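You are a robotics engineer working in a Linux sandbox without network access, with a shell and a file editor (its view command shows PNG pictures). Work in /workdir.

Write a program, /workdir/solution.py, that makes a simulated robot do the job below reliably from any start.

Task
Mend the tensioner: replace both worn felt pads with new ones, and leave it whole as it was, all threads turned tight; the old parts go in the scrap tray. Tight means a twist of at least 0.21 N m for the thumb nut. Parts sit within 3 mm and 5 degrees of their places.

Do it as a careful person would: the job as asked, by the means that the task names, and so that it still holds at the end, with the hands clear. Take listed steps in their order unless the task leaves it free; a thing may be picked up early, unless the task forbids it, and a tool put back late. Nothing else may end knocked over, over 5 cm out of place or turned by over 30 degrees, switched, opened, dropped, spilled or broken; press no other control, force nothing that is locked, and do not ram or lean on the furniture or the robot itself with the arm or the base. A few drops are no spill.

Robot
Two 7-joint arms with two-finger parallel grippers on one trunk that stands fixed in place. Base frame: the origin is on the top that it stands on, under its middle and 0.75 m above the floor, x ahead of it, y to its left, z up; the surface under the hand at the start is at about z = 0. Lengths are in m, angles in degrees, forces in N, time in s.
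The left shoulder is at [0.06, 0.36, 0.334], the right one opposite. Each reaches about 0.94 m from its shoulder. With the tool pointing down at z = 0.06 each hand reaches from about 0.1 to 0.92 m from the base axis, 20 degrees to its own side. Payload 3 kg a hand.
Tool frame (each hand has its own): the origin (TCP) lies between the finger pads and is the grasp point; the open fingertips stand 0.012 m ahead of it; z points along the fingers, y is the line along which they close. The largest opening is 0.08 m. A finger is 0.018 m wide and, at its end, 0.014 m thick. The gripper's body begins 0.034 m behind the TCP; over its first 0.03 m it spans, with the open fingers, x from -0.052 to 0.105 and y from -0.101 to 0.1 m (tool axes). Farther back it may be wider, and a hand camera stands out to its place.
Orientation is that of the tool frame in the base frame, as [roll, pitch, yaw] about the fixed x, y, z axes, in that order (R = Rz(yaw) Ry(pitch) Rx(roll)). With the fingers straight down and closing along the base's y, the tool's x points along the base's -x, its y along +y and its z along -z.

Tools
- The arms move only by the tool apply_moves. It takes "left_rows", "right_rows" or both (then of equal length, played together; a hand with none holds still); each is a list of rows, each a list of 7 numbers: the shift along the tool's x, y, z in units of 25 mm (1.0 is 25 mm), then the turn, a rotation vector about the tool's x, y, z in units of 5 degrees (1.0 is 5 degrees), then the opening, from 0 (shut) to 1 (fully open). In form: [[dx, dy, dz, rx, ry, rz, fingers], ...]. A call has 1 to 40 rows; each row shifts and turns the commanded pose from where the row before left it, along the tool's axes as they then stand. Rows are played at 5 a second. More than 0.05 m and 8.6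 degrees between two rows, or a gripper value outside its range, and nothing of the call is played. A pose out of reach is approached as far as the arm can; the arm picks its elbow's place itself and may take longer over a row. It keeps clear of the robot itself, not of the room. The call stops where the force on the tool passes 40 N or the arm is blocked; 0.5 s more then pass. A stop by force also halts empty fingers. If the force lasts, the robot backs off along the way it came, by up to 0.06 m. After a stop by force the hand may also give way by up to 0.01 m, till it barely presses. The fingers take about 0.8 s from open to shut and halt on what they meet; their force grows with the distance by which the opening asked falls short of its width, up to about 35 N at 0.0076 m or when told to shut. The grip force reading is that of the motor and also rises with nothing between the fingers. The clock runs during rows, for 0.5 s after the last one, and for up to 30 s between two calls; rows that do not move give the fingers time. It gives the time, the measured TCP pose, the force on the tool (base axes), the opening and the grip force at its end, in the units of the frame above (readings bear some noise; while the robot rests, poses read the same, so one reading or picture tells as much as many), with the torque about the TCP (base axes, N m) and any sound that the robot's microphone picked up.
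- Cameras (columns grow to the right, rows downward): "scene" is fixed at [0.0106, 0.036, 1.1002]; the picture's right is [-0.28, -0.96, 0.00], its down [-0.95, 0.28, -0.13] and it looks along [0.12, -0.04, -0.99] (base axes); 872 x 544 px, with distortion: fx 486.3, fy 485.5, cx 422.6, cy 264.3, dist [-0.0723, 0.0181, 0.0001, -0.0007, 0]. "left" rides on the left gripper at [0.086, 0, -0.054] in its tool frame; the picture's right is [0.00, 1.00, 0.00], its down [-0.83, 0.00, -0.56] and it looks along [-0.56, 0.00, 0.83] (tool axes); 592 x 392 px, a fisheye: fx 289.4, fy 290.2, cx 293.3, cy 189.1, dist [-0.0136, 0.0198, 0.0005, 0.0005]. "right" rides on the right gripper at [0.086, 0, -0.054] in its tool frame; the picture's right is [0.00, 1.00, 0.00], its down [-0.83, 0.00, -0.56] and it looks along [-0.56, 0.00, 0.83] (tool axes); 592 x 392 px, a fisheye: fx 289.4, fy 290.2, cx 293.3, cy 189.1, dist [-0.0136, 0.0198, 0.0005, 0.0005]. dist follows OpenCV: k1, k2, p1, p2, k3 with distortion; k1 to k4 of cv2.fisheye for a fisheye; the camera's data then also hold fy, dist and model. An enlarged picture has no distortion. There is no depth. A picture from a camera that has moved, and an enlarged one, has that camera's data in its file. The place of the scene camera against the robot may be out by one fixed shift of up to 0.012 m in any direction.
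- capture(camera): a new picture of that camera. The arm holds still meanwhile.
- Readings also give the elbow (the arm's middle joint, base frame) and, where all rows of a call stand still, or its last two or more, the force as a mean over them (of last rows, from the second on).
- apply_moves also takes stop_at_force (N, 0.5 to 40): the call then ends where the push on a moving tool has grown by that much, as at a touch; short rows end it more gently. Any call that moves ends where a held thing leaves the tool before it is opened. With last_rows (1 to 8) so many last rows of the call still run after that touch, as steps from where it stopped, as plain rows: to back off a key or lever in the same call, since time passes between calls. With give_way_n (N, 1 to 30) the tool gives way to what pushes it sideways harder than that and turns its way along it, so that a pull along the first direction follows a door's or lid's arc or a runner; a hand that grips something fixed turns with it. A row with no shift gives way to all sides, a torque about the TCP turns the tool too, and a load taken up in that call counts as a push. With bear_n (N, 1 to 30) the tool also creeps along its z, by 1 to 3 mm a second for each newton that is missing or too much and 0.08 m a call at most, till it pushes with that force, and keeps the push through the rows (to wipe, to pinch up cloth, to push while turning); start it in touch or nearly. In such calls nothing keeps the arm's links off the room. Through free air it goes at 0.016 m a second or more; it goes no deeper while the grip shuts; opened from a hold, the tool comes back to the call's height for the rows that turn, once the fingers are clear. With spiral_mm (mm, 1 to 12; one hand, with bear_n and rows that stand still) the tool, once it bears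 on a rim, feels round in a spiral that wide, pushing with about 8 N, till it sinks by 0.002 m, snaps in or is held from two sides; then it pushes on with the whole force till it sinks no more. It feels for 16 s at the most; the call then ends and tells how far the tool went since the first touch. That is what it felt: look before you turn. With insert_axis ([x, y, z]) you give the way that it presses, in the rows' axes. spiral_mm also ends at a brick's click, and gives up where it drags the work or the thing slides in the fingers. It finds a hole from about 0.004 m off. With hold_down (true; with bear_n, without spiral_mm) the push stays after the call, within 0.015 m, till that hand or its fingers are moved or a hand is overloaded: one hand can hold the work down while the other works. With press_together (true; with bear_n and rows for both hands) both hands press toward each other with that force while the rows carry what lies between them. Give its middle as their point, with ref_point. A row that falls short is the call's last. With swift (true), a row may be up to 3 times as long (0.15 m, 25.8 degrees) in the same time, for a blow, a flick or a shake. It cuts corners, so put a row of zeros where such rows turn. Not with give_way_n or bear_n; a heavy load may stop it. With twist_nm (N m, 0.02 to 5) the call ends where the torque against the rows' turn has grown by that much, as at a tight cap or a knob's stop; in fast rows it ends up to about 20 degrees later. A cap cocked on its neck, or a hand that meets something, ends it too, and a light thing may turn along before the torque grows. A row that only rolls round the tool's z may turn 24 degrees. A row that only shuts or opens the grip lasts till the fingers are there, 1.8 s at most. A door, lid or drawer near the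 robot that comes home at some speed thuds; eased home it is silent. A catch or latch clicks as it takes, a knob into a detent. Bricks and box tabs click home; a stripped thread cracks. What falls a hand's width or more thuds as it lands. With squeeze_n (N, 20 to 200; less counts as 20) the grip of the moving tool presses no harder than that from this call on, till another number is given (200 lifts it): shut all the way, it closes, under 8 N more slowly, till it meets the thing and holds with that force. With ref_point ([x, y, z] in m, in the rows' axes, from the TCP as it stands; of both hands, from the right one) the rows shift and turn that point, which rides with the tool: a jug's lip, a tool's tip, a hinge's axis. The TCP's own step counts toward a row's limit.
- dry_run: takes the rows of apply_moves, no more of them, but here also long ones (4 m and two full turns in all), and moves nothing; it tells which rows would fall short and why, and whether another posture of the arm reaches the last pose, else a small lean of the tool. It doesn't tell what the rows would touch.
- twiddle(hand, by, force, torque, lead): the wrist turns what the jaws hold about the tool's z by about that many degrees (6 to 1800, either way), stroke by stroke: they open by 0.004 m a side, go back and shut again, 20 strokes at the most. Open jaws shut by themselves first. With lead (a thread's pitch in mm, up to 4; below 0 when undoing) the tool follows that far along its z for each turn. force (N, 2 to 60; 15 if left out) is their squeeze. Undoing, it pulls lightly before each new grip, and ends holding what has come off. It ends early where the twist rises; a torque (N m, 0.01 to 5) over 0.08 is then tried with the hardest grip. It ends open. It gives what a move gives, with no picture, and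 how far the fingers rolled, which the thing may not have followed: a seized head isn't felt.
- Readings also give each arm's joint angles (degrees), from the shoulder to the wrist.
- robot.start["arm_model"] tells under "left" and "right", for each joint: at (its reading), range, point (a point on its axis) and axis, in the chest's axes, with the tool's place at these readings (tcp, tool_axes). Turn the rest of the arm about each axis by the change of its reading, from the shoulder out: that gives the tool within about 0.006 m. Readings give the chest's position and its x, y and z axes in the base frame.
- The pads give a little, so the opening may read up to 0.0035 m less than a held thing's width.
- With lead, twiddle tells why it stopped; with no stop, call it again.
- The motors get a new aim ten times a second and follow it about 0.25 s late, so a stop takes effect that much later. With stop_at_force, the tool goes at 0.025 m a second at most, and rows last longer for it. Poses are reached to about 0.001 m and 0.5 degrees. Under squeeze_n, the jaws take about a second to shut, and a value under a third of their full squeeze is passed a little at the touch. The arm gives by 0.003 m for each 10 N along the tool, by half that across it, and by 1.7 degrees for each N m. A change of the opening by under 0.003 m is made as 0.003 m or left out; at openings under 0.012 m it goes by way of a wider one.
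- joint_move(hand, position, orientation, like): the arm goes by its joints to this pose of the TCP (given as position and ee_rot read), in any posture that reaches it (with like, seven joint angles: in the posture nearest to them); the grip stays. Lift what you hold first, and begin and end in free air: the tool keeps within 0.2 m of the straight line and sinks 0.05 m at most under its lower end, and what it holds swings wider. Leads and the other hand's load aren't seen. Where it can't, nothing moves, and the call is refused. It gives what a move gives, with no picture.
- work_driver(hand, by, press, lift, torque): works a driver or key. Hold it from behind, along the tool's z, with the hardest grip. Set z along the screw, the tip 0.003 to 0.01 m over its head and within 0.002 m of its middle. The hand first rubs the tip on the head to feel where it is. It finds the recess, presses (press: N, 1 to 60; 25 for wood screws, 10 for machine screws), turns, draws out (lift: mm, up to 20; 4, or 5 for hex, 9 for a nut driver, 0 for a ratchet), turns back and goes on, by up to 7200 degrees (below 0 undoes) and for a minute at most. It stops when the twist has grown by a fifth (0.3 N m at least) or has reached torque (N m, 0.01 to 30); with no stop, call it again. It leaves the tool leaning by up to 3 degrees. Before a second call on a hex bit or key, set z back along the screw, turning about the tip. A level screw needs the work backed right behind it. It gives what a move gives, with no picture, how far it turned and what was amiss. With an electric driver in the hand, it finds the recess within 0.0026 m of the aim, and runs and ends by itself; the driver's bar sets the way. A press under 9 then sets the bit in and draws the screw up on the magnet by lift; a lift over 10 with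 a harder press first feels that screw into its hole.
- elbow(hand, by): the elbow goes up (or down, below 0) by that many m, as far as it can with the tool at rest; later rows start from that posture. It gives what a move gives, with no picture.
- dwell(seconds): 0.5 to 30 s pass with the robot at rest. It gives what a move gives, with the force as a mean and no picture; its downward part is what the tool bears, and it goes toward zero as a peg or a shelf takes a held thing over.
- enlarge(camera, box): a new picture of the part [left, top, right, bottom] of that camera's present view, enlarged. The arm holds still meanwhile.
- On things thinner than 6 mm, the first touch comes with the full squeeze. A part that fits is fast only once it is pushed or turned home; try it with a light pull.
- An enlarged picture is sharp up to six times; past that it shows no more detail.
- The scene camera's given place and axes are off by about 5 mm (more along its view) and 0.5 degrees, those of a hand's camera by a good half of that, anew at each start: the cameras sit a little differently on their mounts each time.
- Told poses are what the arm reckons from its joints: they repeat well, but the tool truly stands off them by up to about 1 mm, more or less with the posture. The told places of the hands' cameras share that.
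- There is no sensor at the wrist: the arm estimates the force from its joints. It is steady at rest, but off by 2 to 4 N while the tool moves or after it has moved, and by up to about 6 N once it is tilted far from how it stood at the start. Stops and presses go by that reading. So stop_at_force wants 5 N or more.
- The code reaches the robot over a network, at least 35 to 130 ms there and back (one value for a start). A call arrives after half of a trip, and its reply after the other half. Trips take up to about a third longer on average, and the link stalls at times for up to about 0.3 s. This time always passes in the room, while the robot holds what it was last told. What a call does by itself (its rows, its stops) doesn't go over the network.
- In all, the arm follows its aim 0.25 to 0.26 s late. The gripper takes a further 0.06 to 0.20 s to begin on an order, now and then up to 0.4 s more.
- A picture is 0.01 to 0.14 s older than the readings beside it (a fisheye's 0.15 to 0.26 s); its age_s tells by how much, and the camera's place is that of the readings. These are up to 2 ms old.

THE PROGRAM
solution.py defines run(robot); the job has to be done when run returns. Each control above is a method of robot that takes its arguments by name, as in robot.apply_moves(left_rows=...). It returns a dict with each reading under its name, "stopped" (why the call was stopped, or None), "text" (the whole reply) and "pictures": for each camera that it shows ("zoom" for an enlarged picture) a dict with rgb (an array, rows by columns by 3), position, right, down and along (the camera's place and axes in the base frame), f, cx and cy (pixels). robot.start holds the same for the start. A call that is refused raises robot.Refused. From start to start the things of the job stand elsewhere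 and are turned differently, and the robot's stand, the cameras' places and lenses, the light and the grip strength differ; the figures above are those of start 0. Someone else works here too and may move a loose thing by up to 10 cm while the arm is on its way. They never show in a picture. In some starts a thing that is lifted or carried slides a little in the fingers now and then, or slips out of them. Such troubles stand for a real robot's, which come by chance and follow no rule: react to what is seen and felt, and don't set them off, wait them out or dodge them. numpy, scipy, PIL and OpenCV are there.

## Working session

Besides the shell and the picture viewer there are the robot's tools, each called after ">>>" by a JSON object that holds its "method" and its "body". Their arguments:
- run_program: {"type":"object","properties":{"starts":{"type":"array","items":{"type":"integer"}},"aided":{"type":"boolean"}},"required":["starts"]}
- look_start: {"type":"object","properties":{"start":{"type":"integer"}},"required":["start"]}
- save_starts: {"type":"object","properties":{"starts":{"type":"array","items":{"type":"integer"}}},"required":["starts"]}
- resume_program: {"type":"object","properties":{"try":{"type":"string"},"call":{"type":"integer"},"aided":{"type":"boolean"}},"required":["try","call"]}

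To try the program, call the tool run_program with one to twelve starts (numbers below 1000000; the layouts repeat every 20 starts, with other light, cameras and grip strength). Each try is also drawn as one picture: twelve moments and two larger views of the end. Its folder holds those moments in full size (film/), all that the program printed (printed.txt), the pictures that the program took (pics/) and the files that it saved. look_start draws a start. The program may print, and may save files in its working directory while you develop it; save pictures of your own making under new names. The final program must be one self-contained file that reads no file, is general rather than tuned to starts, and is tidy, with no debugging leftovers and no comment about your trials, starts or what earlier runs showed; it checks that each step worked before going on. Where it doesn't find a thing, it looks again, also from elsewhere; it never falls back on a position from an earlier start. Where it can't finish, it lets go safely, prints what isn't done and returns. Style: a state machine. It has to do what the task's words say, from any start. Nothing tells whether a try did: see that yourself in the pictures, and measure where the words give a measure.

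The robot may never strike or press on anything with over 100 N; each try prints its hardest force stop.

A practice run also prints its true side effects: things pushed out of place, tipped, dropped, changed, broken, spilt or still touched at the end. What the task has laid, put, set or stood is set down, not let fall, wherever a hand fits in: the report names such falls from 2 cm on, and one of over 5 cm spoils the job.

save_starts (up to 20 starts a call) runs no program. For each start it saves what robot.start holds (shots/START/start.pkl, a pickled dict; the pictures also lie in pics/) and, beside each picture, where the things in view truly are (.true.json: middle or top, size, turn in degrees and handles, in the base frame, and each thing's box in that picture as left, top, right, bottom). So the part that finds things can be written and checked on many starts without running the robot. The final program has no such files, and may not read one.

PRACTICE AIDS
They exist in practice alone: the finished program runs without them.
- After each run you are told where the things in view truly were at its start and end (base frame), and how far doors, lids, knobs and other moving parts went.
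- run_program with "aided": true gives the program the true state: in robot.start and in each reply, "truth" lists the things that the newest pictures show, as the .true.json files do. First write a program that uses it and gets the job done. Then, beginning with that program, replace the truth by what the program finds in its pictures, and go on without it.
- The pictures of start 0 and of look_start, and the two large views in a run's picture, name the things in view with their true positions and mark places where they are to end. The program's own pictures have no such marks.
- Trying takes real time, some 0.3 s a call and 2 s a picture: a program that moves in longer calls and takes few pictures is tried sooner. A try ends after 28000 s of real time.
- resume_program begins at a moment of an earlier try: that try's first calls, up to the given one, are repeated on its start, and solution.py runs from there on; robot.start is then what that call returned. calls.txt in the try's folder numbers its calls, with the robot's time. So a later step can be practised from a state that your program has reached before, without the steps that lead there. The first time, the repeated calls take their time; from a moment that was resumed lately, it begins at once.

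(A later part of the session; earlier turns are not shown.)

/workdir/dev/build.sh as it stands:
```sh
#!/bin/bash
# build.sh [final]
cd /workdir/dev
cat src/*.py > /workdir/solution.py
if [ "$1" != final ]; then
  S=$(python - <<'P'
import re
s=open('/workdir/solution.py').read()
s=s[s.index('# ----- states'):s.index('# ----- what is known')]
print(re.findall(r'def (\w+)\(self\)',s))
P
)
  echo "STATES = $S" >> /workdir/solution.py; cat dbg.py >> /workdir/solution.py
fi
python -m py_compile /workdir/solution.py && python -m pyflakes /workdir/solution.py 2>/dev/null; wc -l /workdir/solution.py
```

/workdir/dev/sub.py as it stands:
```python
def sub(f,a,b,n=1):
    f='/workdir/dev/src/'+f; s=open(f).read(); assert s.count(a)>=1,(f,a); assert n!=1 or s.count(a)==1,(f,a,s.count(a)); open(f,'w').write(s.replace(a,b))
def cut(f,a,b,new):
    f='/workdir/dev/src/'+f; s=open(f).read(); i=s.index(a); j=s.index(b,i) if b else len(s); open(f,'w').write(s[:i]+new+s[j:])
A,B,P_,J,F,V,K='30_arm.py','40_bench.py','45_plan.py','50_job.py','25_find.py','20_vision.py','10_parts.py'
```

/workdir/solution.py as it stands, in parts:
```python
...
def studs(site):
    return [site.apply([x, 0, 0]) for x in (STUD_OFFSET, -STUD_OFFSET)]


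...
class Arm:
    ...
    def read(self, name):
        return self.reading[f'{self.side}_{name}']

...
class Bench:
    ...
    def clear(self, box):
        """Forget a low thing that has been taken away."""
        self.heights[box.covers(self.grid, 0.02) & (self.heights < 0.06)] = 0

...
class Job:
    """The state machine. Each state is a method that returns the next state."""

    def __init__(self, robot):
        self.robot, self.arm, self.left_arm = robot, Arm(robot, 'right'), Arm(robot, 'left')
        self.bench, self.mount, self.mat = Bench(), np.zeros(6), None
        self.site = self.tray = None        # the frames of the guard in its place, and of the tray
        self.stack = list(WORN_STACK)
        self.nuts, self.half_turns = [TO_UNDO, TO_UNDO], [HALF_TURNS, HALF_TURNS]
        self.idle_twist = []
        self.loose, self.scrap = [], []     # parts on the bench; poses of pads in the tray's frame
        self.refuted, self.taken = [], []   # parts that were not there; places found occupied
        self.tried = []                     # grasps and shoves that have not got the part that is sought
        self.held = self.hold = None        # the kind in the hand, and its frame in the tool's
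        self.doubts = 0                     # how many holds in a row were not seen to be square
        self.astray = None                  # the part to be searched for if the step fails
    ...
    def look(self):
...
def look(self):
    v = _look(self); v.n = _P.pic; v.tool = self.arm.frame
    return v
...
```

```bash
cd /workdir; cat dev/src/20_vision.py dev/src/25_find.py
```

```text
# ---------------------------------------------------------------------------------------------
# Seeing: pictures, outlines, and fitting the one to the other
# ---------------------------------------------------------------------------------------------

# For each colour of part, the mix of red, green and blue in which it stands out, the mat being grey.
TONES = {'yellow': (0.5, 0.25, -0.75), 'brass': (0.6, 0.3, -0.35), 'grey': (1.0, -0.5, -0.5), 'red': (0.6, -0.3, -0.3)}


class View:
    """A picture of the hand's fisheye camera.

    mount is the error of the camera's told pose; the colours are scaled so that the mat is grey.
    """

    def __init__(self, picture, mount, mat_colour):
        self.rgb = cv2.GaussianBlur(picture['rgb'].astype(np.float32), (0, 0), 0.7)
        self.rgb /= np.float32(mat_colour)
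        self.told = Frame(np.array(picture['position'], float),
                          np.array([picture['right'], picture['down'], picture['along']], float).T)
        self.focal = np.array([picture['f'], picture['fy']])
        self.centre = np.array([picture['cx'], picture['cy']])
        self.dist = picture['dist']
        self.camera = self.told.nudged(mount)

    def project(self, points, camera=None):
        local = (camera or self.camera).inverse().apply(points)
        off_axis = np.maximum(np.hypot(local[..., 0], local[..., 1]), 1e-9)
        angle = np.arctan2(off_axis, local[..., 2])
        bent = angle * np.polyval([*self.dist[3::-1], 1.0], angle ** 2)
        return self.centre + self.focal * local[..., :2] * (bent / off_axis)[..., None]

    def shows(self, pixels):
        rows, columns = self.rgb.shape[:2]
        inside = ((pixels >= 3) & (pixels < [columns - 3, rows - 3])).all(-1)
        return inside & (np.linalg.norm(pixels - self.centre, axis=-1) < 0.5 * columns)

    def colours(self, pixels):
        grid = pixels.reshape(-1, pixels.shape[-2], 2).astype(np.float32)
        values = cv2.remap(self.rgb, grid, None, cv2.INTER_LINEAR, borderMode=cv2.BORDER_REPLICATE)
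        return values.reshape(*pixels.shape[:-1], 3)


def segment(a, b):
    length = np.linalg.norm(b - a)
    along = np.linspace(0.002, length - 0.002, max(2, int(length / 0.003)))[:, None]
    tangent = (b - a) / length
    return a + along * tangent, np.tile(tangent, (len(along), 1))


def arc(x, z, radius, start, end, count):
    angles = np.radians(start + (end - start) * (np.arange(count) + 0.5) / count)
    cos, sin = np.cos(angles), np.sin(angles)
    return (np.stack([x + radius * cos, radius * sin, np.full(count, z)], 1),
            np.sign(end - start) * np.stack([-sin, cos, np.zeros(count)], 1))


def outline(kind, eye):
    """Points and tangents of a part's silhouette and holes as seen from eye, in the part's frame.

    The part lies to the left of each tangent.
    """
    if kind is NUT:
        edges = [arc(0, -0.0003, 0.015, 0, 360, 36), arc(0, 0, 0.0042, 360, 0, 12)]
    elif kind is NUT_FACE:
        edges = [arc(0, 0, 0.0146, 0, 360, 36), arc(0, 0, 0.0047, 360, 0, 12)]
    else:
        half = np.array([kind.length / 2, kind.width / 2, 0.0])
        corners = [half * signs for signs in ([1, 1, 0], [-1, 1, 0], [-1, -1, 0], [1, -1, 0])]
        edges = []
        for a, b in zip(corners, corners[1:] + corners[:1]):
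            middle = (a + b) / 2
            side_shows = (eye - middle) @ middle > 0 and kind is not PLATE
            drop = kind.height * UP * side_shows
            edges.append(segment(a - drop, b - drop))
        if kind is not TRAY:
            edges += [arc(x, 0, HOLE_RADIUS, 360, 0, 14) for x in (-STUD_OFFSET, STUD_OFFSET)]
    return np.vstack([e[0] for e in edges]), np.vstack([e[1] for e in edges])


def hidden(points, eye, uprights):
    """Which points lie behind one of the upright cylinders (x, y, radius, top) as seen from eye."""
    behind = np.zeros(len(points), bool)
    for x, y, radius, top in uprights:
        reach = np.clip((top - points[:, 2]) / (eye[2] - points[:, 2]), 0, 1)
        ray = (eye - points)[:, :2] * reach[:, None]
        to_axis = np.array([x, y]) - points[:, :2]
        share = np.clip((to_axis * ray).sum(1) / ((ray ** 2).sum(1) + 1e-12), 0, 1)
        behind |= np.linalg.norm(to_axis - share[:, None] * ray, axis=1) < radius
    return behind


class Edges:
    """How strong an edge a picture has across each point of a part's outline, near a pose."""
    STEP = 0.5
    FAINT = 0.012

    def __init__(self, view, kind, pose, reach, uprights=()):
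        eye = view.camera.p
        points, tangents = outline(kind, pose.inverse().apply(eye))
        pixels = view.project(pose.apply(points))
        keep = view.shows(pixels) & ~hidden(pose.apply(points), eye, uprights)
        self.in_view = view.shows(pixels).mean()
        self.view, self.points, self.pixels = view, points[keep], pixels[keep]
        along = view.project(pose.apply(self.points + 1e-4 * tangents[keep])) - self.pixels
        along /= np.linalg.norm(along, axis=1, keepdims=True) + 1e-12
        self.normals = along[:, ::-1] * [-1, 1]
        self.offsets = np.arange(-reach, reach + 0.01, self.STEP)
        self.strength = np.zeros((len(self.points), len(self.offsets)))
        if len(self.points):
            across = np.arange(-reach - 1, reach + 1.01, self.STEP)
            lines = self.pixels[:, None] + across[:, None] * self.normals[:, None]
            profile = np.mean([view.colours(lines + k * along[:, None]) for k in (-1, 0, 1)], axis=0)
            tone = profile @ TONES[kind.colour]
            fall = np.maximum(0, tone[:, :-4] - tone[:, 4:]) / 2
            self.strength = fall / (profile[..., 1].mean(1, keepdims=True) + 30)

    def shifts(self, pose, mount=None):
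        """How far each point moves across its edge when the pose and the mount change to these."""
        camera = None if mount is None else self.view.told.nudged(mount)
        return ((self.view.project(pose.apply(self.points), camera) - self.pixels) * self.normals).sum(1)

    def peaks(self):
        """For each point the offset of the likeliest edge, and the trust in it."""
        s = self.strength
        inner = s[:, 1:-1]
        worth = (inner >= s[:, :-2]) * (inner > s[:, 2:]) * inner / (inner + 3 * self.FAINT)
        worth = worth * np.exp(-0.5 * (self.offsets[1:-1] / (0.6 * self.offsets[-1])) ** 2)
        rows, best = np.arange(len(s)), worth.argmax(1) + 1
        before, at, after = s[rows, best - 1], s[rows, best], s[rows, best + 1]
        fraction = np.clip((before - after) / np.minimum(2 * (before - 2 * at + after), -1e-9), -0.5, 0.5)
        trust = (worth.max(1) > 0) * at ** 2 / (at ** 2 + (2 * self.FAINT) ** 2)
        return self.offsets[best] + fraction * self.STEP, trust


def slopes(function, size):
    """Jacobian at zero of a function of a small step."""
    base = function(np.zeros(size))
    return np.stack([(function(step) - base) / 1e-5 for step in np.eye(size) * 1e-5], 1)


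def vote(view, kind, pose, spans, uprights=()):
    """Of a grid of poses within spans (three shifts, three turns), the one best on the edges."""
    spans = np.array([*spans[:3], *np.radians(spans[3:])])
    edges = Edges(view, kind, pose, 1, uprights)
    if len(edges.points) < 10:
        return pose
    gain = slopes(lambda step: edges.shifts(pose.nudged(step)), 6)
    sweep = np.abs(gain).max(0) * spans
    edges = Edges(view, kind, pose, min(40, np.ceil(sweep.sum()) + 2), uprights)
    counts = np.minimum(np.ceil(sweep / 1.2), 9).astype(int)
    grid = np.stack(np.meshgrid(*[np.linspace(-s, s, 2 * n + 1) for s, n in zip(spans, counts)]), -1)
    grid = grid.reshape(-1, 6)
    columns = np.rint((grid @ gain.T - edges.offsets[0]) / edges.STEP).astype(int)
    worth = edges.strength / (edges.strength + 3 * edges.FAINT)
    scores = worth[np.arange(len(gain)), np.clip(columns, 0, len(edges.offsets) - 1)].mean(1)
    return pose.nudged(grid[scores.argmax()])


def robust_step(gain, offsets, trust, scatter, so_far):
    """Least-squares step that brings edge points onto their edges, deaf to stray ones.

    scatter holds how far each unknown is expected to stray, so_far how far it has strayed.
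    """
    step, prior = np.zeros(len(scatter)), np.diag(1 / np.maximum(scatter, 1e-9) ** 2)
    for tolerance in (3.0, 1.5, 0.8, 0.6, 0.6):
        weights = trust / (1 + ((offsets - gain @ step) / tolerance) ** 2) ** 2
        step = np.linalg.solve((gain.T * weights) @ gain + prior, (gain.T * weights) @ offsets - prior @ so_far)
    return step


def support(view, kind, pose, uprights=()):
    """The share of a part's outline that lies on an edge of the picture."""
    edges = Edges(view, kind, pose, 2.5, uprights)
    if len(edges.points) < 10 or edges.in_view < 0.6:
        return 0.0
    offsets, trust = edges.peaks()
    tolerance = max(1.0, 0.0005 * view.focal[0] / np.linalg.norm(view.camera.p - pose.p))
    return float(np.mean((np.abs(offsets) < tolerance) * np.minimum(1, trust / 0.3)))


def fit(view, kind, pose, scatter, uprights=()):
    """Refine a pose that is right to a few pixels; scatter (shifts, turns) is how unsure it is."""
    scatter = np.array([*scatter[:3], *np.radians(scatter[3:])])
    so_far = np.zeros(6)
    for reach in (4, 3, 2.5):
        edges = Edges(view, kind, pose, reach, uprights)
        if len(edges.points) < 10:
            break
        gain = slopes(lambda step: edges.shifts(pose.nudged(step)), 6)
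        step = robust_step(gain, *edges.peaks(), scatter, so_far)
        pose, so_far = pose.nudged(step), so_far + step
    return pose


def calibrate(views, pose, uprights):
    """The camera's mount and the guard's pose, from pictures of the guard taken from all round."""
    mount, so_far = np.zeros(6), np.zeros(12)
    scatter = np.array([0.01, 0.01, 0.0002, 0, 0, 0.05, 0.003, 0.003, 0.003, 0.006, 0.006, 0.006])
    seen = []
    for view in views:
        view.camera = view.told
        rough = vote(view, GUARD, pose, (0.009, 0.009, 0, 0, 0, 3), uprights(pose))
        rough = vote(view, GUARD, rough, (0.002, 0.002, 0.008, 0, 0, 0), uprights(rough))
        seen.append(fit(view, GUARD, rough, (0.003, 0.003, 0.003, 0.5, 0.5, 1), uprights(rough)))
    for _ in range(4):
        edges = [Edges(view, GUARD, at, 2.5, uprights(at)) for view, at in zip(views, seen)]

        def shifts(step):
            return np.concatenate([e.shifts(pose.nudged(step[:6]), mount + step[6:]) for e in edges])

        offsets, trust = (np.concatenate(column) for column in zip(*[e.peaks() for e in edges]))
        offsets = offsets - shifts(np.zeros(12))
        gain = slopes(shifts, 12)
        guess = np.linalg.solve((gain.T * trust) @ gain + np.diag(1 / np.maximum(scatter, 1e-9) ** 2),
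                                (gain.T * trust) @ offsets - so_far / np.maximum(scatter, 1e-9) ** 2)
        step = guess + robust_step(gain, offsets - gain @ guess, trust, scatter, so_far + guess)
        pose, mount, so_far = pose.nudged(step[:6]), mount + step[6:], so_far + step
        for view in views:
            view.camera = view.told.nudged(mount)
        seen = [pose] * len(views)
    return mount, pose

def ground_grid(z, cell):
    """The points of a level grid over the bench, x along the first axis."""
    xs, ys = np.arange(BENCH[0], BENCH[1], cell), np.arange(BENCH[2], BENCH[3], cell)
    return lattice(xs, ys, [z]).reshape(len(xs), len(ys), 3)


def plan_pixels(view, grid):
    """The pixels of a grid's points, and which of them the picture shows well."""
    pixels, ray = view.project(grid), view.camera.p - grid
    return pixels, view.shows(pixels) & (ray[..., 2] > 0.3 * np.linalg.norm(ray, axis=-1))


def tints(colours):
    """Red and blue, each over green."""
    return (colours[..., 0] + 4) / (colours[..., 1] + 4), (colours[..., 2] + 4) / (colours[..., 1] + 4)


def plan_view(view, grid):
    """The picture laid onto a grid: its tints, and where it tells them."""
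    pixels, told = plan_pixels(view, grid)
    return *tints(view.colours(pixels)), told


def has_colour(colour, red, blue):
    if colour == 'yellow':
        return (red > 1.12) & (blue < 0.68)
    if colour == 'red':
        return (red > 2.1) & (blue > 0.72)
    if colour == 'grey':
        return (red > 1.2) & (red < 2.1) & (blue > 0.72) & (blue < 1.2)
    return (np.abs(np.log(red)) < 0.16) & (np.abs(np.log(blue)) < 0.11)


def mat_colour(view):
    """The commonest tint of the bench in front of the robot."""
    grid = ground_grid(0.0, 0.005)
    red, blue, told = plan_view(view, grid)
    told &= (np.abs(grid[..., 0] - 0.25) < 0.17) & (np.abs(grid[..., 1]) < 0.3)
    return np.array([np.median(red[told]), 1.0, np.median(blue[told])])


def bare_mat(view):
    """The pixels that show the mat; small patches of its colour are something else."""
    alike = cv2.erode(np.uint8(has_colour('mat', *tints(view.rgb))), np.ones((3, 3)))
    _, labels, sizes, _ = cv2.connectedComponentsWithStats(alike, connectivity=4)
    return cv2.dilate(np.uint8((labels > 0) & (sizes[labels, cv2.CC_STAT_AREA] > 6000)), np.ones((3, 3)))


def stencil(kind, yaw, cell):
    """A filter that answers 1 to a patch of this part's shape with nothing like it round it."""
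    half = int((np.hypot(kind.length, kind.width) / 2 + 0.014) / cell)
    x, y = np.meshgrid(*[np.arange(-half, half + 1) * cell] * 2, indexing='ij')
    cos, sin, _ = direction(yaw)
    if kind is NUT:
        outside = np.hypot(x, y) - kind.width / 2
    else:
        along, across = np.abs(x * cos + y * sin), np.abs(y * cos - x * sin)
        outside = np.maximum(along - kind.length / 2, across - kind.width / 2)
    inner, ring = outside < 0, (outside > 0.005) & (outside < 0.012)
    return (inner / inner.sum() - ring / ring.sum()).astype(np.float32)


def patches(view, kind, top):
    """Rough poses of the patches in a picture that have a part's colour and size, best first."""
    cell = 0.004 if kind is TRAY else 0.002
    grid = ground_grid(top - kind.height / 3, cell)
    red, blue, told = plan_view(view, grid)
    alike = (has_colour(kind.colour, red, blue) & told).astype(np.float32)
    best, best_yaw = np.zeros(alike.shape, np.float32), np.zeros(alike.shape, np.float32)
    for yaw in [-90] if kind is NUT else np.arange(-180, 0, 7.5):
        answer = cv2.filter2D(alike, -1, stencil(kind, yaw, cell), borderType=cv2.BORDER_CONSTANT)
        best_yaw[answer > best] = yaw
        best = np.maximum(best, answer)
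    found = []
    while len(found) < 8 and best.max() > 0.45:
        at = np.unravel_index(best.argmax(), best.shape)
        found.append(Frame.level(*grid[at][:2], top, float(best_yaw[at])))
        local = np.abs(found[-1].inverse().apply(grid))
        best[(local[..., 0] < 0.85 * kind.length) & (local[..., 1] < 0.85 * kind.width)] = 0
    return found


def top_colours(view, kind, pose):
    """The colours along a part's top, between its holes."""
    points = lattice(np.linspace(-0.22, 0.22, 21) * kind.length, np.linspace(-0.3, 0.3, 7) * kind.width, [0])
    return np.median(view.colours(view.project(pose.apply(points))).reshape(21, 7, 3), axis=1) + 4


def is_grooved(colours):
    """Whether the dark groove that the wire has worn runs across the middle."""
    green = colours[:, 1]
    return green[6:15].min() < 0.8 * min(np.median(green[:6]), np.median(green[15:]))


def looks_like(view, kind, pose):
    colours = top_colours(view, kind, pose)
    red, _, blue = np.median(colours / colours[:, 1:2], axis=0)
    if kind.colour == 'grey' and is_grooved(colours) != kind.grooved:
        return False
    return bool(has_colour(kind.colour, red, blue))


def snap_level(view, kind, guess, span, uprights=()):
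    """The level pose near a guess in which a part's outline lies best on the picture's edges."""
    spin = 0 if kind is NUT else 1
    pose = vote(view, kind, guess, (span, span, 0, 0, 0, 6 * spin), uprights)
    pose = vote(view, kind, pose, (0.002, 0.002, 0, 0, 0, 2 * spin), uprights)
    return fit(view, kind, pose, (0.003, 0.003, 0, 0, 0, 3 * spin), uprights)


def is_there(view, kind, pose, uprights=(), least=0.7):
    if kind is NUT:     # upside down, all of its outline but the hole still fits
        least = 0.88
    return support(view, kind, pose, uprights) > least and looks_like(view, kind, pose)


def find_guard(view):
    """The pose of the guard on its studs, or None if the picture shows nothing like it."""
    guesses = patches(view, GUARD, GUARD_TOP)
    poses = [snap_level(view, GUARD, guess, 0.012, studs_with_nuts(guess)) for guess in guesses]
    return max((pose for pose in poses if is_there(view, GUARD, pose, studs_with_nuts(pose), 0.55)),
               key=lambda pose: support(view, GUARD, pose, studs_with_nuts(pose)), default=None)


def find_tray(view, last):
    """The pose of the tray, which may be where it was last seen and may be partly hidden; or None."""
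    guesses = [guess @ Frame.level(0, 0, 0, yaw) for guess in patches(view, TRAY, TRAY.height)[:2] for yaw in (0, 90)]
    poses = [snap_level(view, TRAY, guess, 0.012) for guess in guesses + [last] if guess]
    pose = max(poses, key=lambda pose: support(view, TRAY, pose), default=None)
    return pose.facing(last.yaw if last else -90) if pose and support(view, TRAY, pose) > 0.5 else None


def studs(site):
    return [site.apply([x, 0, 0]) for x in (STUD_OFFSET, -STUD_OFFSET)]


def bare_studs(site):
    return [(x, y, 0.0058, STUD_TOP) for x, y, _ in studs(site)]


def studs_with_nuts(site):
    return [(x, y, 0.0165, NUT_TOP) for x, y, _ in studs(site)]
```

```bash
cd /workdir/dev/src; python - <<'P'
exec(open('../sub.py').read())
import glob
bar='# '+'-'*93+'\n'
s=open(F).read().lstrip('\n')
if not s.startswith('# ---'):
    open(F,'w').write(bar+'# Finding things on the bench\n'+bar+'\n'+s)
sub(J,'''    """The state machine. Each state is a method that returns the next state."""
''','''    """The state machine. Each state is a method that returns the next state.

    make_room, survey and measure lead to decide, which picks the next step from what is known: undo_nut, lift_off,
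    set_aside or discard while taking apart; fetch, fit_part, start_nut or tighten_nut while putting together; and at
    last inspect. A step that fails its check raises Trouble, which leads to recover and from there back to decide.
    """
''')
for name,doc in dict(
    make_room='Lift the left arm out of the way and bring the right one up to look.',
    decide='Pick the next step. What has fallen or is astray is seen to first.',
    undo_nut='Turn a nut off by half turns, until it comes away at a light pull.',
    lift_off='Take the top part of the stack off the studs.',
    discard='Lay the held worn pad in the tray, and see that it lies there.',
    start_nut='Set the held nut on a free stud.',
    tighten_nut='Run a nut down by half turns and tighten it, measuring the twist.',
    inspect='Take a last look at the tensioner and draw the hand clear.',
    recover='Get the hand free and clear of the work after a step has failed.',
    give_up='Set down what is held, draw the hand clear and tell what is left undone.').items():
    sub(J,f'    def {name}(self):\n',f'    def {name}(self):\n        """{doc}"""\n')
files=sorted(glob.glob('*.py'))
for f in files:
    s=open(f).read().strip('\n')
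    open(f,'w').write(s+('\n' if f==files[-1] else '\n\n\n'))
P
cd /workdir; dev/build.sh final; awk 'length>120 {print FILENAME": "FNR}' solution.py; grep -n -i "debug\|trial\|start 0\|todo\|open(\|truth\|pickle" solution.py; sed -n '/^def shoves/,/^def drags/p' solution.py; cp solution.py dev/final_v2.py
```

```text
2119 /workdir/solution.py
1057:    def lies_open(self, kind, pose):
1881:            if not known and apart(guess.p, self.site.p) > 0.035 and self.bench.lies_open(kind, guess):
def shoves(part, room):
    """For each free shift of a part, the strokes of the shut fingers that bring it about; the most helpful first."""
    body = part.pose.apply(skin(part.kind)) + 0.003 * UP
    openness = np.minimum(0.04, room.openness(0.005)) + np.minimum(0.15, room.openness(0.1))
    fixed, options, top = room.without_loose(), [], box_of(part).pose.p[2]
    heights = sorted({0.016, min(0.028, top + 0.006), top + 0.006})
    holds = [grasp.stance(part.shape) for grasp in grasps(part.shape)[:300:5]]
    margin = -0.003 if fixed.has(body, -0.003) else -0.01       # it may reach under the spool's flange
    for far, face, slant in product((0.07, 0.035), (0, 90, 180, 270), (0, 25, -25)):
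        way = direction(part.bearing + face + slant)
        if all(fixed.has(body + near * way, margin) for near in np.arange(far, 0.015, -0.015)):
            gain = (openness[room.bench.cells(body + far * way)] - openness[room.bench.cells(body)]).mean()
            gain += min(0.1, np.mean([room.takes(hold.shifted(far * way)) for hold in holds]))
            if part.kind is NUT or face % 180 or not slant:     # a bar that is pushed by its end runs straight
                options.append((gain, pushes(part, far * way, face, heights)))
            if part.kind.soft and part.is_level and far > 0.05:
                options.append((gain / 10, drags(part, far * way)))     # the fingers mostly slide over it
    return [strokes for _, strokes in sorted(options, key=lambda option: -option[0])]


def pushes(part, shift, face, heights):
    """Strokes, as (start, end), that push a part from behind, along its bearing turned by face.

    It is pushed with the fingers shut, or else with one of the open fingers.
    """
    box, ahead = box_of(part), direction(part.bearing + face)
    behind = part.middle - ahead * ((box.width if face % 180 else box.length) / 2 + 0.02)
    asides = (0, 0.03, -0.03) if part.kind is not NUT and face % 180 else (0, 0.008, -0.008)
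    swings = (0, 90, 180, 270, 45, 135, 225, 315)
    for finger, pitch, z, aside, swing in product((0, 1, -1), (0, -20, 20, -10, 35), heights, asides, swings):
        heading = wrap(part.bearing + face + swing, natural_heading(behind))
        point = behind + aside * np.cross(UP, ahead) + finger * 0.047 * direction(heading + 90)
        start = Stance(point, heading, pitch, 0.0, abs(finger) * WIDE_OPEN).at_height(z)
        tips = start.frame.apply(finger_points(start.opening))
        if not box.covers(tips[tips[:, 2] < box.pose.p[2]]).any():
            yield start, start.shifted(shift + 0.008 * ahead)


def drags(part, shift):
```

>>> {"method": "run_program", "body": {"starts": [1020,1021,1022,1023,1024,1025,1026,1027,1028,1029]}}

```text
start 1020: the program ran to its end; ended at 934 s after 652 calls; force stops 0; side effects: none; picture: runs/066_start1020/film.png
truly, at the start (base frame, m): felt pad middle [0.059, 0.227, 0.005], turned -160.0 degrees; felt pad middle [0.285, 0.264, 0.005], turned -146.0 degrees; pressure plate middle [0.287, 0.08, 0.052], turned -90.0 degrees; wire guard middle [0.287, 0.08, 0.06], turned -90.0 degrees; thumb nut middle [0.287, 0.112, 0.072], turned -90.0 degrees; thumb nut middle [0.287, 0.048, 0.072], turned -90.0 degrees; worn felt pad middle [0.287, 0.08, 0.033], turned -90.0 degrees; worn felt pad middle [0.287, 0.08, 0.043], turned -90.0 degrees; scrap tray top [0.307, -0.21, 0.004], turned -90.0 degrees; leaflet middle [0.542, 0.116, 0.133], turned -90.0 degrees; stock carton middle [0.647, -0.44, 0.05], turned -87.0 degrees; scrap tray middle [0.307, -0.21, 0.014], turned -90.0 degrees
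truly, at the end (base frame, m): felt pad middle [0.287, 0.081, 0.033], turned -90.0 degrees; pressure plate middle [0.287, 0.08, 0.052], turned -90.0 degrees; wire guard middle [0.287, 0.08, 0.06], turned -90.0 degrees; thumb nut middle [0.287, 0.048, 0.072], turned -116.0 degrees; thumb nut middle [0.287, 0.112, 0.072], turned -117.0 degrees; worn felt pad middle [0.302, -0.232, 0.009], turned 1.0 degrees; worn felt pad middle [0.318, -0.188, 0.009], turned 0.0 degrees; scrap tray top [0.307, -0.21, 0.004], turned -90.0 degrees; scrap tray middle [0.307, -0.21, 0.014], turned -90.0 degrees
Trouble in fetch: the fingers did not shut on the new pad
A thumb nut is tight, at 0.51 N m.
A thumb nut is tight, at 0.45 N m.
The tensioner is mended.

start 1021: the program ran to its end; ended at 868 s after 544 calls; force stops 0; side effects: none; picture: runs/066_start1021/film.png
truly, at the start (base frame, m): felt pad middle [0.374, 0.242, 0.005], turned 108.0 degrees; felt pad middle [0.207, 0.12, 0.005], turned -106.0 degrees; pressure plate middle [0.287, -0.02, 0.052], turned -90.0 degrees; wire guard middle [0.287, -0.02, 0.06], turned -90.0 degrees; thumb nut middle [0.287, 0.012, 0.072], turned -90.0 degrees; thumb nut middle [0.287, -0.052, 0.072], turned -90.0 degrees; worn felt pad middle [0.287, -0.02, 0.033], turned -90.0 degrees; worn felt pad middle [0.287, -0.02, 0.043], turned -90.0 degrees; scrap tray top [0.307, -0.31, 0.004], turned -90.0 degrees; leaflet middle [0.566, 0.032, 0.133], turned -87.0 degrees; stock carton middle [0.647, -0.54, 0.05], turned -87.0 degrees
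truly, at the end (base frame, m): felt pad middle [0.287, -0.02, 0.043], turned 90.0 degrees; felt pad middle [0.287, -0.02, 0.033], turned -90.0 degrees; pressure plate middle [0.287, -0.02, 0.052], turned -90.0 degrees; wire guard middle [0.287, -0.019, 0.06], turned -90.0 degrees; thumb nut middle [0.287, -0.052, 0.072], turned -116.0 degrees; thumb nut middle [0.287, 0.012, 0.072], turned -81.0 degrees; worn felt pad middle [0.316, -0.331, 0.009], turned -179.0 degrees; worn felt pad middle [0.316, -0.288, 0.009], turned 180.0 degrees; scrap tray top [0.307, -0.31, 0.004], turned -90.0 degrees; scrap tray middle [0.307, -0.31, 0.014], turned -90.0 degrees; leaflet middle [0.566, 0.032, 0.133], turned -87.0 degrees
A thumb nut is tight, at 0.58 N m.
Trouble in start_nut: stopped in row 5 (right hand): the held thing left the tool; the commanded pose is now the measured one
A thumb nut is tight, at 0.63 N m.
The tensioner is mended.

start 1022: the program ran to its end; ended at 834 s after 511 calls; force stops 0; side effects: none; picture: runs/066_start1022/film.png
truly, at the start (base frame, m): felt pad middle [0.188, 0.248, 0.005], turned -31.0 degrees; felt pad middle [0.382, 0.24, 0.005], turned 130.0 degrees; pressure plate middle [0.287, 0.08, 0.052], turned -90.0 degrees; wire guard middle [0.287, 0.08, 0.06], turned -90.0 degrees; thumb nut middle [0.287, 0.112, 0.072], turned -90.0 degrees; thumb nut middle [0.287, 0.048, 0.072], turned -90.0 degrees; worn felt pad middle [0.287, 0.08, 0.033], turned -90.0 degrees; worn felt pad middle [0.287, 0.08, 0.043], turned -90.0 degrees; scrap tray top [0.307, -0.21, 0.004], turned -90.0 degrees; leaflet middle [0.54, 0.002, 0.133], turned -88.0 degrees; stock carton middle [0.647, -0.44, 0.05], turned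 -87.0 degrees
truly, at the end (base frame, m): felt pad middle [0.287, 0.079, 0.033], turned -89.0 degrees; felt pad middle [0.287, 0.08, 0.043], turned -90.0 degrees; pressure plate middle [0.287, 0.08, 0.052], turned -90.0 degrees; wire guard middle [0.288, 0.08, 0.06], turned -90.0 degrees; thumb nut middle [0.287, 0.048, 0.072], turned -110.0 degrees; thumb nut middle [0.287, 0.112, 0.072], turned -111.0 degrees; worn felt pad middle [0.307, -0.236, 0.009], turned 180.0 degrees; worn felt pad middle [0.32, -0.187, 0.009], turned 0.0 degrees; scrap tray top [0.307, -0.21, 0.004], turned -90.0 degrees; scrap tray middle [0.307, -0.21, 0.014], turned -90.0 degrees; leaflet middle [0.54, 0.002, 0.133], turned -88.0 degrees
A thumb nut is tight, at 0.39 N m.
A thumb nut is tight, at 0.52 N m.
The tensioner is mended.

start 1023: the program ran to its end; ended at 817 s after 488 calls; force stops 0; side effects: none; picture: runs/066_start1023/film.png
truly, at the start (base frame, m): felt pad middle [0.119, 0.167, 0.005], turned -85.0 degrees; felt pad middle [0.403, 0.153, 0.005], turned -73.0 degrees; pressure plate middle [0.287, -0.02, 0.052], turned -90.0 degrees; wire guard middle [0.287, -0.02, 0.06], turned -90.0 degrees; thumb nut middle [0.287, 0.012, 0.072], turned -90.0 degrees; thumb nut middle [0.287, -0.052, 0.072], turned -90.0 degrees; worn felt pad middle [0.287, -0.02, 0.033], turned -90.0 degrees; worn felt pad middle [0.287, -0.02, 0.043], turned -90.0 degrees; scrap tray top [0.307, -0.31, 0.004], turned -90.0 degrees; stock carton middle [0.647, -0.54, 0.05], turned -87.0 degrees; leaflet middle [0.589, -0.108, 0.133], turned -80.0 degrees; scrap tray middle [0.307, -0.31, 0.014], turned -90.0 degrees
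truly, at the end (base frame, m): felt pad middle [0.287, -0.02, 0.043], turned -90.0 degrees; felt pad middle [0.287, -0.021, 0.033], turned -90.0 degrees; pressure plate middle [0.286, -0.02, 0.052], turned -90.0 degrees; wire guard middle [0.287, -0.02, 0.06], turned -90.0 degrees; thumb nut middle [0.287, -0.052, 0.072], turned -112.0 degrees; thumb nut middle [0.287, 0.012, 0.072], turned -114.0 degrees; worn felt pad middle [0.317, -0.331, 0.009], turned -179.0 degrees; worn felt pad middle [0.316, -0.287, 0.009], turned 180.0 degrees; scrap tray top [0.307, -0.31, 0.004], turned -90.0 degrees; leaflet middle [0.589, -0.108, 0.133], turned -80.0 degrees; scrap tray middle [0.307, -0.31, 0.014], turned -90.0 degrees
A thumb nut is tight, at 0.30 N m.
A thumb nut is tight, at 0.38 N m.
The tensioner is mended.

start 1024: the program ran to its end; ended at 834 s after 502 calls; force stops 0; side effects: none; picture: runs/066_start1024/film.png
truly, at the start (base frame, m): felt pad middle [0.093, 0.159, 0.005], turned -30.0 degrees; felt pad middle [0.304, 0.292, 0.005], turned -30.0 degrees; pressure plate middle [0.237, 0.13, 0.052], turned -90.0 degrees; wire guard middle [0.237, 0.13, 0.06], turned -90.0 degrees; thumb nut middle [0.237, 0.162, 0.072], turned -90.0 degrees; thumb nut middle [0.237, 0.098, 0.072], turned -90.0 degrees; worn felt pad middle [0.237, 0.13, 0.033], turned -90.0 degrees; worn felt pad middle [0.237, 0.13, 0.043], turned -90.0 degrees; scrap tray top [0.257, -0.16, 0.004], turned -90.0 degrees; leaflet middle [0.533, 0.029, 0.133], turned -84.0 degrees
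truly, at the end (base frame, m): felt pad middle [0.237, 0.13, 0.033], turned -90.0 degrees; felt pad middle [0.238, 0.129, 0.043], turned -90.0 degrees; pressure plate middle [0.238, 0.131, 0.052], turned -90.0 degrees; wire guard middle [0.236, 0.13, 0.06], turned -90.0 degrees; thumb nut middle [0.237, 0.098, 0.072], turned -112.0 degrees; thumb nut middle [0.237, 0.162, 0.072], turned -116.0 degrees; worn felt pad middle [0.256, -0.185, 0.009], turned -180.0 degrees; worn felt pad middle [0.268, -0.135, 0.009], turned -1.0 degrees; scrap tray top [0.257, -0.16, 0.004], turned -90.0 degrees; scrap tray middle [0.257, -0.16, 0.014], turned -90.0 degrees; leaflet middle [0.533, 0.029, 0.133], turned -84.0 degrees; stock carton middle [0.597, -0.39, 0.05], turned -87.0 degrees
Trouble in set_aside: stopped in row 4 (right hand): the held thing left the tool; the commanded pose is now the measured one
A thumb nut is tight, at 0.49 N m.
A thumb nut is tight, at 0.67 N m.
The tensioner is mended.

start 1025: the program ran to its end; ended at 929 s after 593 calls; force stops 0; side effects: none; picture: runs/066_start1025/film.png
truly, at the start (base frame, m): felt pad middle [0.12, 0.102, 0.005], turned 104.0 degrees; felt pad middle [0.292, 0.202, 0.005], turned 26.0 degrees; pressure plate middle [0.287, 0.03, 0.052], turned -90.0 degrees; wire guard middle [0.287, 0.03, 0.06], turned -90.0 degrees; thumb nut middle [0.287, 0.062, 0.072], turned -90.0 degrees; thumb nut middle [0.287, -0.002, 0.072], turned -90.0 degrees; worn felt pad middle [0.287, 0.03, 0.033], turned -90.0 degrees; worn felt pad middle [0.287, 0.03, 0.043], turned -90.0 degrees; scrap tray top [0.307, -0.26, 0.004], turned -90.0 degrees; leaflet middle [0.537, -0.101, 0.133], turned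 -103.0 degrees; stock carton middle [0.647, -0.49, 0.05], turned -87.0 degrees; scrap tray middle [0.307, -0.26, 0.014], turned -90.0 degrees
truly, at the end (base frame, m): felt pad middle [0.287, 0.03, 0.033], turned 90.0 degrees; felt pad middle [0.287, 0.03, 0.043], turned 90.0 degrees; pressure plate middle [0.287, 0.03, 0.052], turned -90.0 degrees; wire guard middle [0.287, 0.031, 0.06], turned -90.0 degrees; thumb nut middle [0.287, -0.002, 0.072], turned -115.0 degrees; thumb nut middle [0.287, 0.062, 0.072], turned -179.0 degrees; worn felt pad middle [0.321, -0.239, 0.019], turned -180.0 degrees; worn felt pad middle [0.321, -0.239, 0.009], turned -180.0 degrees; scrap tray top [0.307, -0.26, 0.004], turned -90.0 degrees; leaflet middle [0.537, -0.101, 0.133], turned -103.0 degrees; scrap tray middle [0.307, -0.26, 0.014], turned -90.0 degrees
Trouble in fit_part: the wire guard does not go down on the studs
Trouble in set_aside: stopped in row 11 (right hand): the held thing left the tool; the commanded pose is now the measured one
A thumb nut is tight, at 0.74 N m.
Trouble in start_nut: stopped in row 16 (right hand): the held thing left the tool; the commanded pose is now the measured one
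A thumb nut is tight, at 0.45 N m.
The tensioner is mended.

start 1026: the program ran to its end; ended at 847 s after 542 calls; force stops 0; side effects: none; picture: runs/066_start1026/film.png
truly, at the start (base frame, m): felt pad middle [0.383, 0.369, 0.005], turned -66.0 degrees; felt pad middle [0.163, 0.22, 0.005], turned 10.0 degrees; pressure plate middle [0.287, 0.18, 0.052], turned -90.0 degrees; wire guard middle [0.287, 0.18, 0.06], turned -90.0 degrees; thumb nut middle [0.287, 0.212, 0.072], turned -90.0 degrees; thumb nut middle [0.287, 0.148, 0.072], turned -90.0 degrees; worn felt pad middle [0.287, 0.18, 0.033], turned -90.0 degrees; worn felt pad middle [0.287, 0.18, 0.043], turned -90.0 degrees; scrap tray top [0.307, -0.11, 0.004], turned -90.0 degrees; leaflet middle [0.56, 0.287, 0.133], turned -91.0 degrees; stock carton middle [0.647, -0.34, 0.05], turned -87.0 degrees; scrap tray middle [0.307, -0.11, 0.014], turned -90.0 degrees
truly, at the end (base frame, m): felt pad middle [0.287, 0.18, 0.043], turned 90.0 degrees; felt pad middle [0.287, 0.18, 0.033], turned 90.0 degrees; pressure plate middle [0.287, 0.18, 0.052], turned -90.0 degrees; wire guard middle [0.286, 0.18, 0.06], turned -90.0 degrees; thumb nut middle [0.287, 0.148, 0.072], turned -103.0 degrees; thumb nut middle [0.287, 0.212, 0.072], turned -115.0 degrees; worn felt pad middle [0.307, -0.135, 0.009], turned 180.0 degrees; worn felt pad middle [0.307, -0.084, 0.009], turned 0.0 degrees; scrap tray top [0.307, -0.11, 0.004], turned -90.0 degrees; scrap tray middle [0.307, -0.11, 0.014], turned -90.0 degrees; stock carton middle [0.647, -0.34, 0.05], turned -87.0 degrees
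A thumb nut is tight, at 0.34 N m.
A thumb nut is tight, at 0.56 N m.
The tensioner is mended.

start 1027: the program ran to its end; ended at 872 s after 547 calls; force stops 0; side effects: none; picture: runs/066_start1027/film.png
truly, at the start (base frame, m): felt pad middle [0.122, 0.163, 0.005], turned 136.0 degrees; felt pad middle [0.304, 0.252, 0.005], turned -143.0 degrees; pressure plate middle [0.237, 0.08, 0.052], turned -90.0 degrees; wire guard middle [0.237, 0.08, 0.06], turned -90.0 degrees; thumb nut middle [0.237, 0.112, 0.072], turned -90.0 degrees; thumb nut middle [0.237, 0.048, 0.072], turned -90.0 degrees; worn felt pad middle [0.237, 0.08, 0.033], turned -90.0 degrees; worn felt pad middle [0.237, 0.08, 0.043], turned -90.0 degrees; scrap tray top [0.257, -0.21, 0.004], turned -90.0 degrees; leaflet middle [0.5, 0.136, 0.133], turned -91.0 degrees
truly, at the end (base frame, m): felt pad middle [0.238, 0.08, 0.033], turned 90.0 degrees; felt pad middle [0.237, 0.081, 0.043], turned -90.0 degrees; pressure plate middle [0.238, 0.08, 0.052], turned -90.0 degrees; wire guard middle [0.237, 0.08, 0.06], turned -90.0 degrees; thumb nut middle [0.237, 0.048, 0.072], turned -107.0 degrees; thumb nut middle [0.237, 0.112, 0.072], turned -129.0 degrees; worn felt pad middle [0.261, -0.232, 0.009], turned -1.0 degrees; worn felt pad middle [0.261, -0.191, 0.009], turned 180.0 degrees; scrap tray top [0.257, -0.21, 0.004], turned -90.0 degrees; scrap tray middle [0.257, -0.21, 0.014], turned -90.0 degrees
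Trouble in set_aside: stopped in row 4 (right hand): the held thing left the tool; the commanded pose is now the measured one
A thumb nut is tight, at 0.48 N m.
Trouble in fetch: stopped in row 5 (right hand): the held thing left the tool; the commanded pose is now the measured one
A thumb nut is tight, at 0.44 N m.
The tensioner is mended.

start 1028: the program ran to its end; ended at 918 s after 588 calls; force stops 0; side effects: none; picture: runs/066_start1028/film.png
truly, at the start (base frame, m): felt pad middle [0.361, 0.269, 0.005], turned 63.0 degrees; felt pad middle [0.152, 0.062, 0.005], turned -168.0 degrees; pressure plate middle [0.287, 0.08, 0.052], turned -90.0 degrees; wire guard middle [0.287, 0.08, 0.06], turned -90.0 degrees; thumb nut middle [0.287, 0.112, 0.072], turned -90.0 degrees; thumb nut middle [0.287, 0.048, 0.072], turned -90.0 degrees; worn felt pad middle [0.287, 0.08, 0.033], turned -90.0 degrees; worn felt pad middle [0.287, 0.08, 0.043], turned -90.0 degrees; scrap tray top [0.307, -0.21, 0.004], turned -90.0 degrees; leaflet middle [0.612, 0.174, 0.133], turned -85.0 degrees; scrap tray middle [0.307, -0.21, 0.014], turned -90.0 degrees
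truly, at the end (base frame, m): felt pad middle [0.287, 0.079, 0.043], turned 90.0 degrees; felt pad middle [0.287, 0.079, 0.033], turned 90.0 degrees; pressure plate middle [0.288, 0.08, 0.052], turned -90.0 degrees; wire guard middle [0.287, 0.08, 0.06], turned -90.0 degrees; thumb nut middle [0.287, 0.048, 0.072], turned -107.0 degrees; thumb nut middle [0.287, 0.112, 0.072], turned -112.0 degrees; worn felt pad middle [0.303, -0.233, 0.009], turned 1.0 degrees; worn felt pad middle [0.318, -0.187, 0.009], turned 0.0 degrees; scrap tray top [0.307, -0.21, 0.004], turned -90.0 degrees; scrap tray middle [0.307, -0.21, 0.014], turned -90.0 degrees
Trouble in fit_part: the pressure plate does not go down on the studs
A thumb nut is tight, at 0.49 N m.
A thumb nut is tight, at 0.43 N m.
The tensioner is mended.

start 1029: the program ran to its end; ended at 861 s after 510 calls; force stops 0; side effects: none; picture: runs/066_start1029/film.png
truly, at the start (base frame, m): felt pad middle [0.358, 0.208, 0.005], turned 172.0 degrees; felt pad middle [0.152, 0.034, 0.005], turned -11.0 degrees; pressure plate middle [0.287, 0.03, 0.052], turned -90.0 degrees; wire guard middle [0.287, 0.03, 0.06], turned -90.0 degrees; thumb nut middle [0.287, 0.062, 0.072], turned -90.0 degrees; thumb nut middle [0.287, -0.002, 0.072], turned -90.0 degrees; worn felt pad middle [0.287, 0.03, 0.033], turned -90.0 degrees; worn felt pad middle [0.287, 0.03, 0.043], turned -90.0 degrees; scrap tray top [0.307, -0.26, 0.004], turned -90.0 degrees; leaflet middle [0.588, -0.033, 0.133], turned -80.0 degrees; stock carton middle [0.647, -0.49, 0.05], turned -87.0 degrees; scrap tray middle [0.307, -0.26, 0.014], turned -90.0 degrees
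truly, at the end (base frame, m): felt pad middle [0.287, 0.031, 0.043], turned 90.0 degrees; felt pad middle [0.288, 0.03, 0.033], turned -90.0 degrees; pressure plate middle [0.287, 0.031, 0.052], turned -90.0 degrees; wire guard middle [0.287, 0.03, 0.06], turned -90.0 degrees; thumb nut middle [0.287, -0.002, 0.072], turned -112.0 degrees; thumb nut middle [0.287, 0.062, 0.072], turned -113.0 degrees; worn felt pad middle [0.32, -0.282, 0.009], turned 0.0 degrees; worn felt pad middle [0.316, -0.238, 0.009], turned 180.0 degrees; scrap tray top [0.307, -0.26, 0.004], turned -90.0 degrees; scrap tray middle [0.307, -0.26, 0.014], turned -90.0 degrees; leaflet middle [0.588, -0.033, 0.133], turned -80.0 degrees
Trouble in lift_off: the worn pad has left the fingers
A thumb nut is tight, at 0.54 N m.
A thumb nut is tight, at 0.56 N m.
The tensioner is mended.
```

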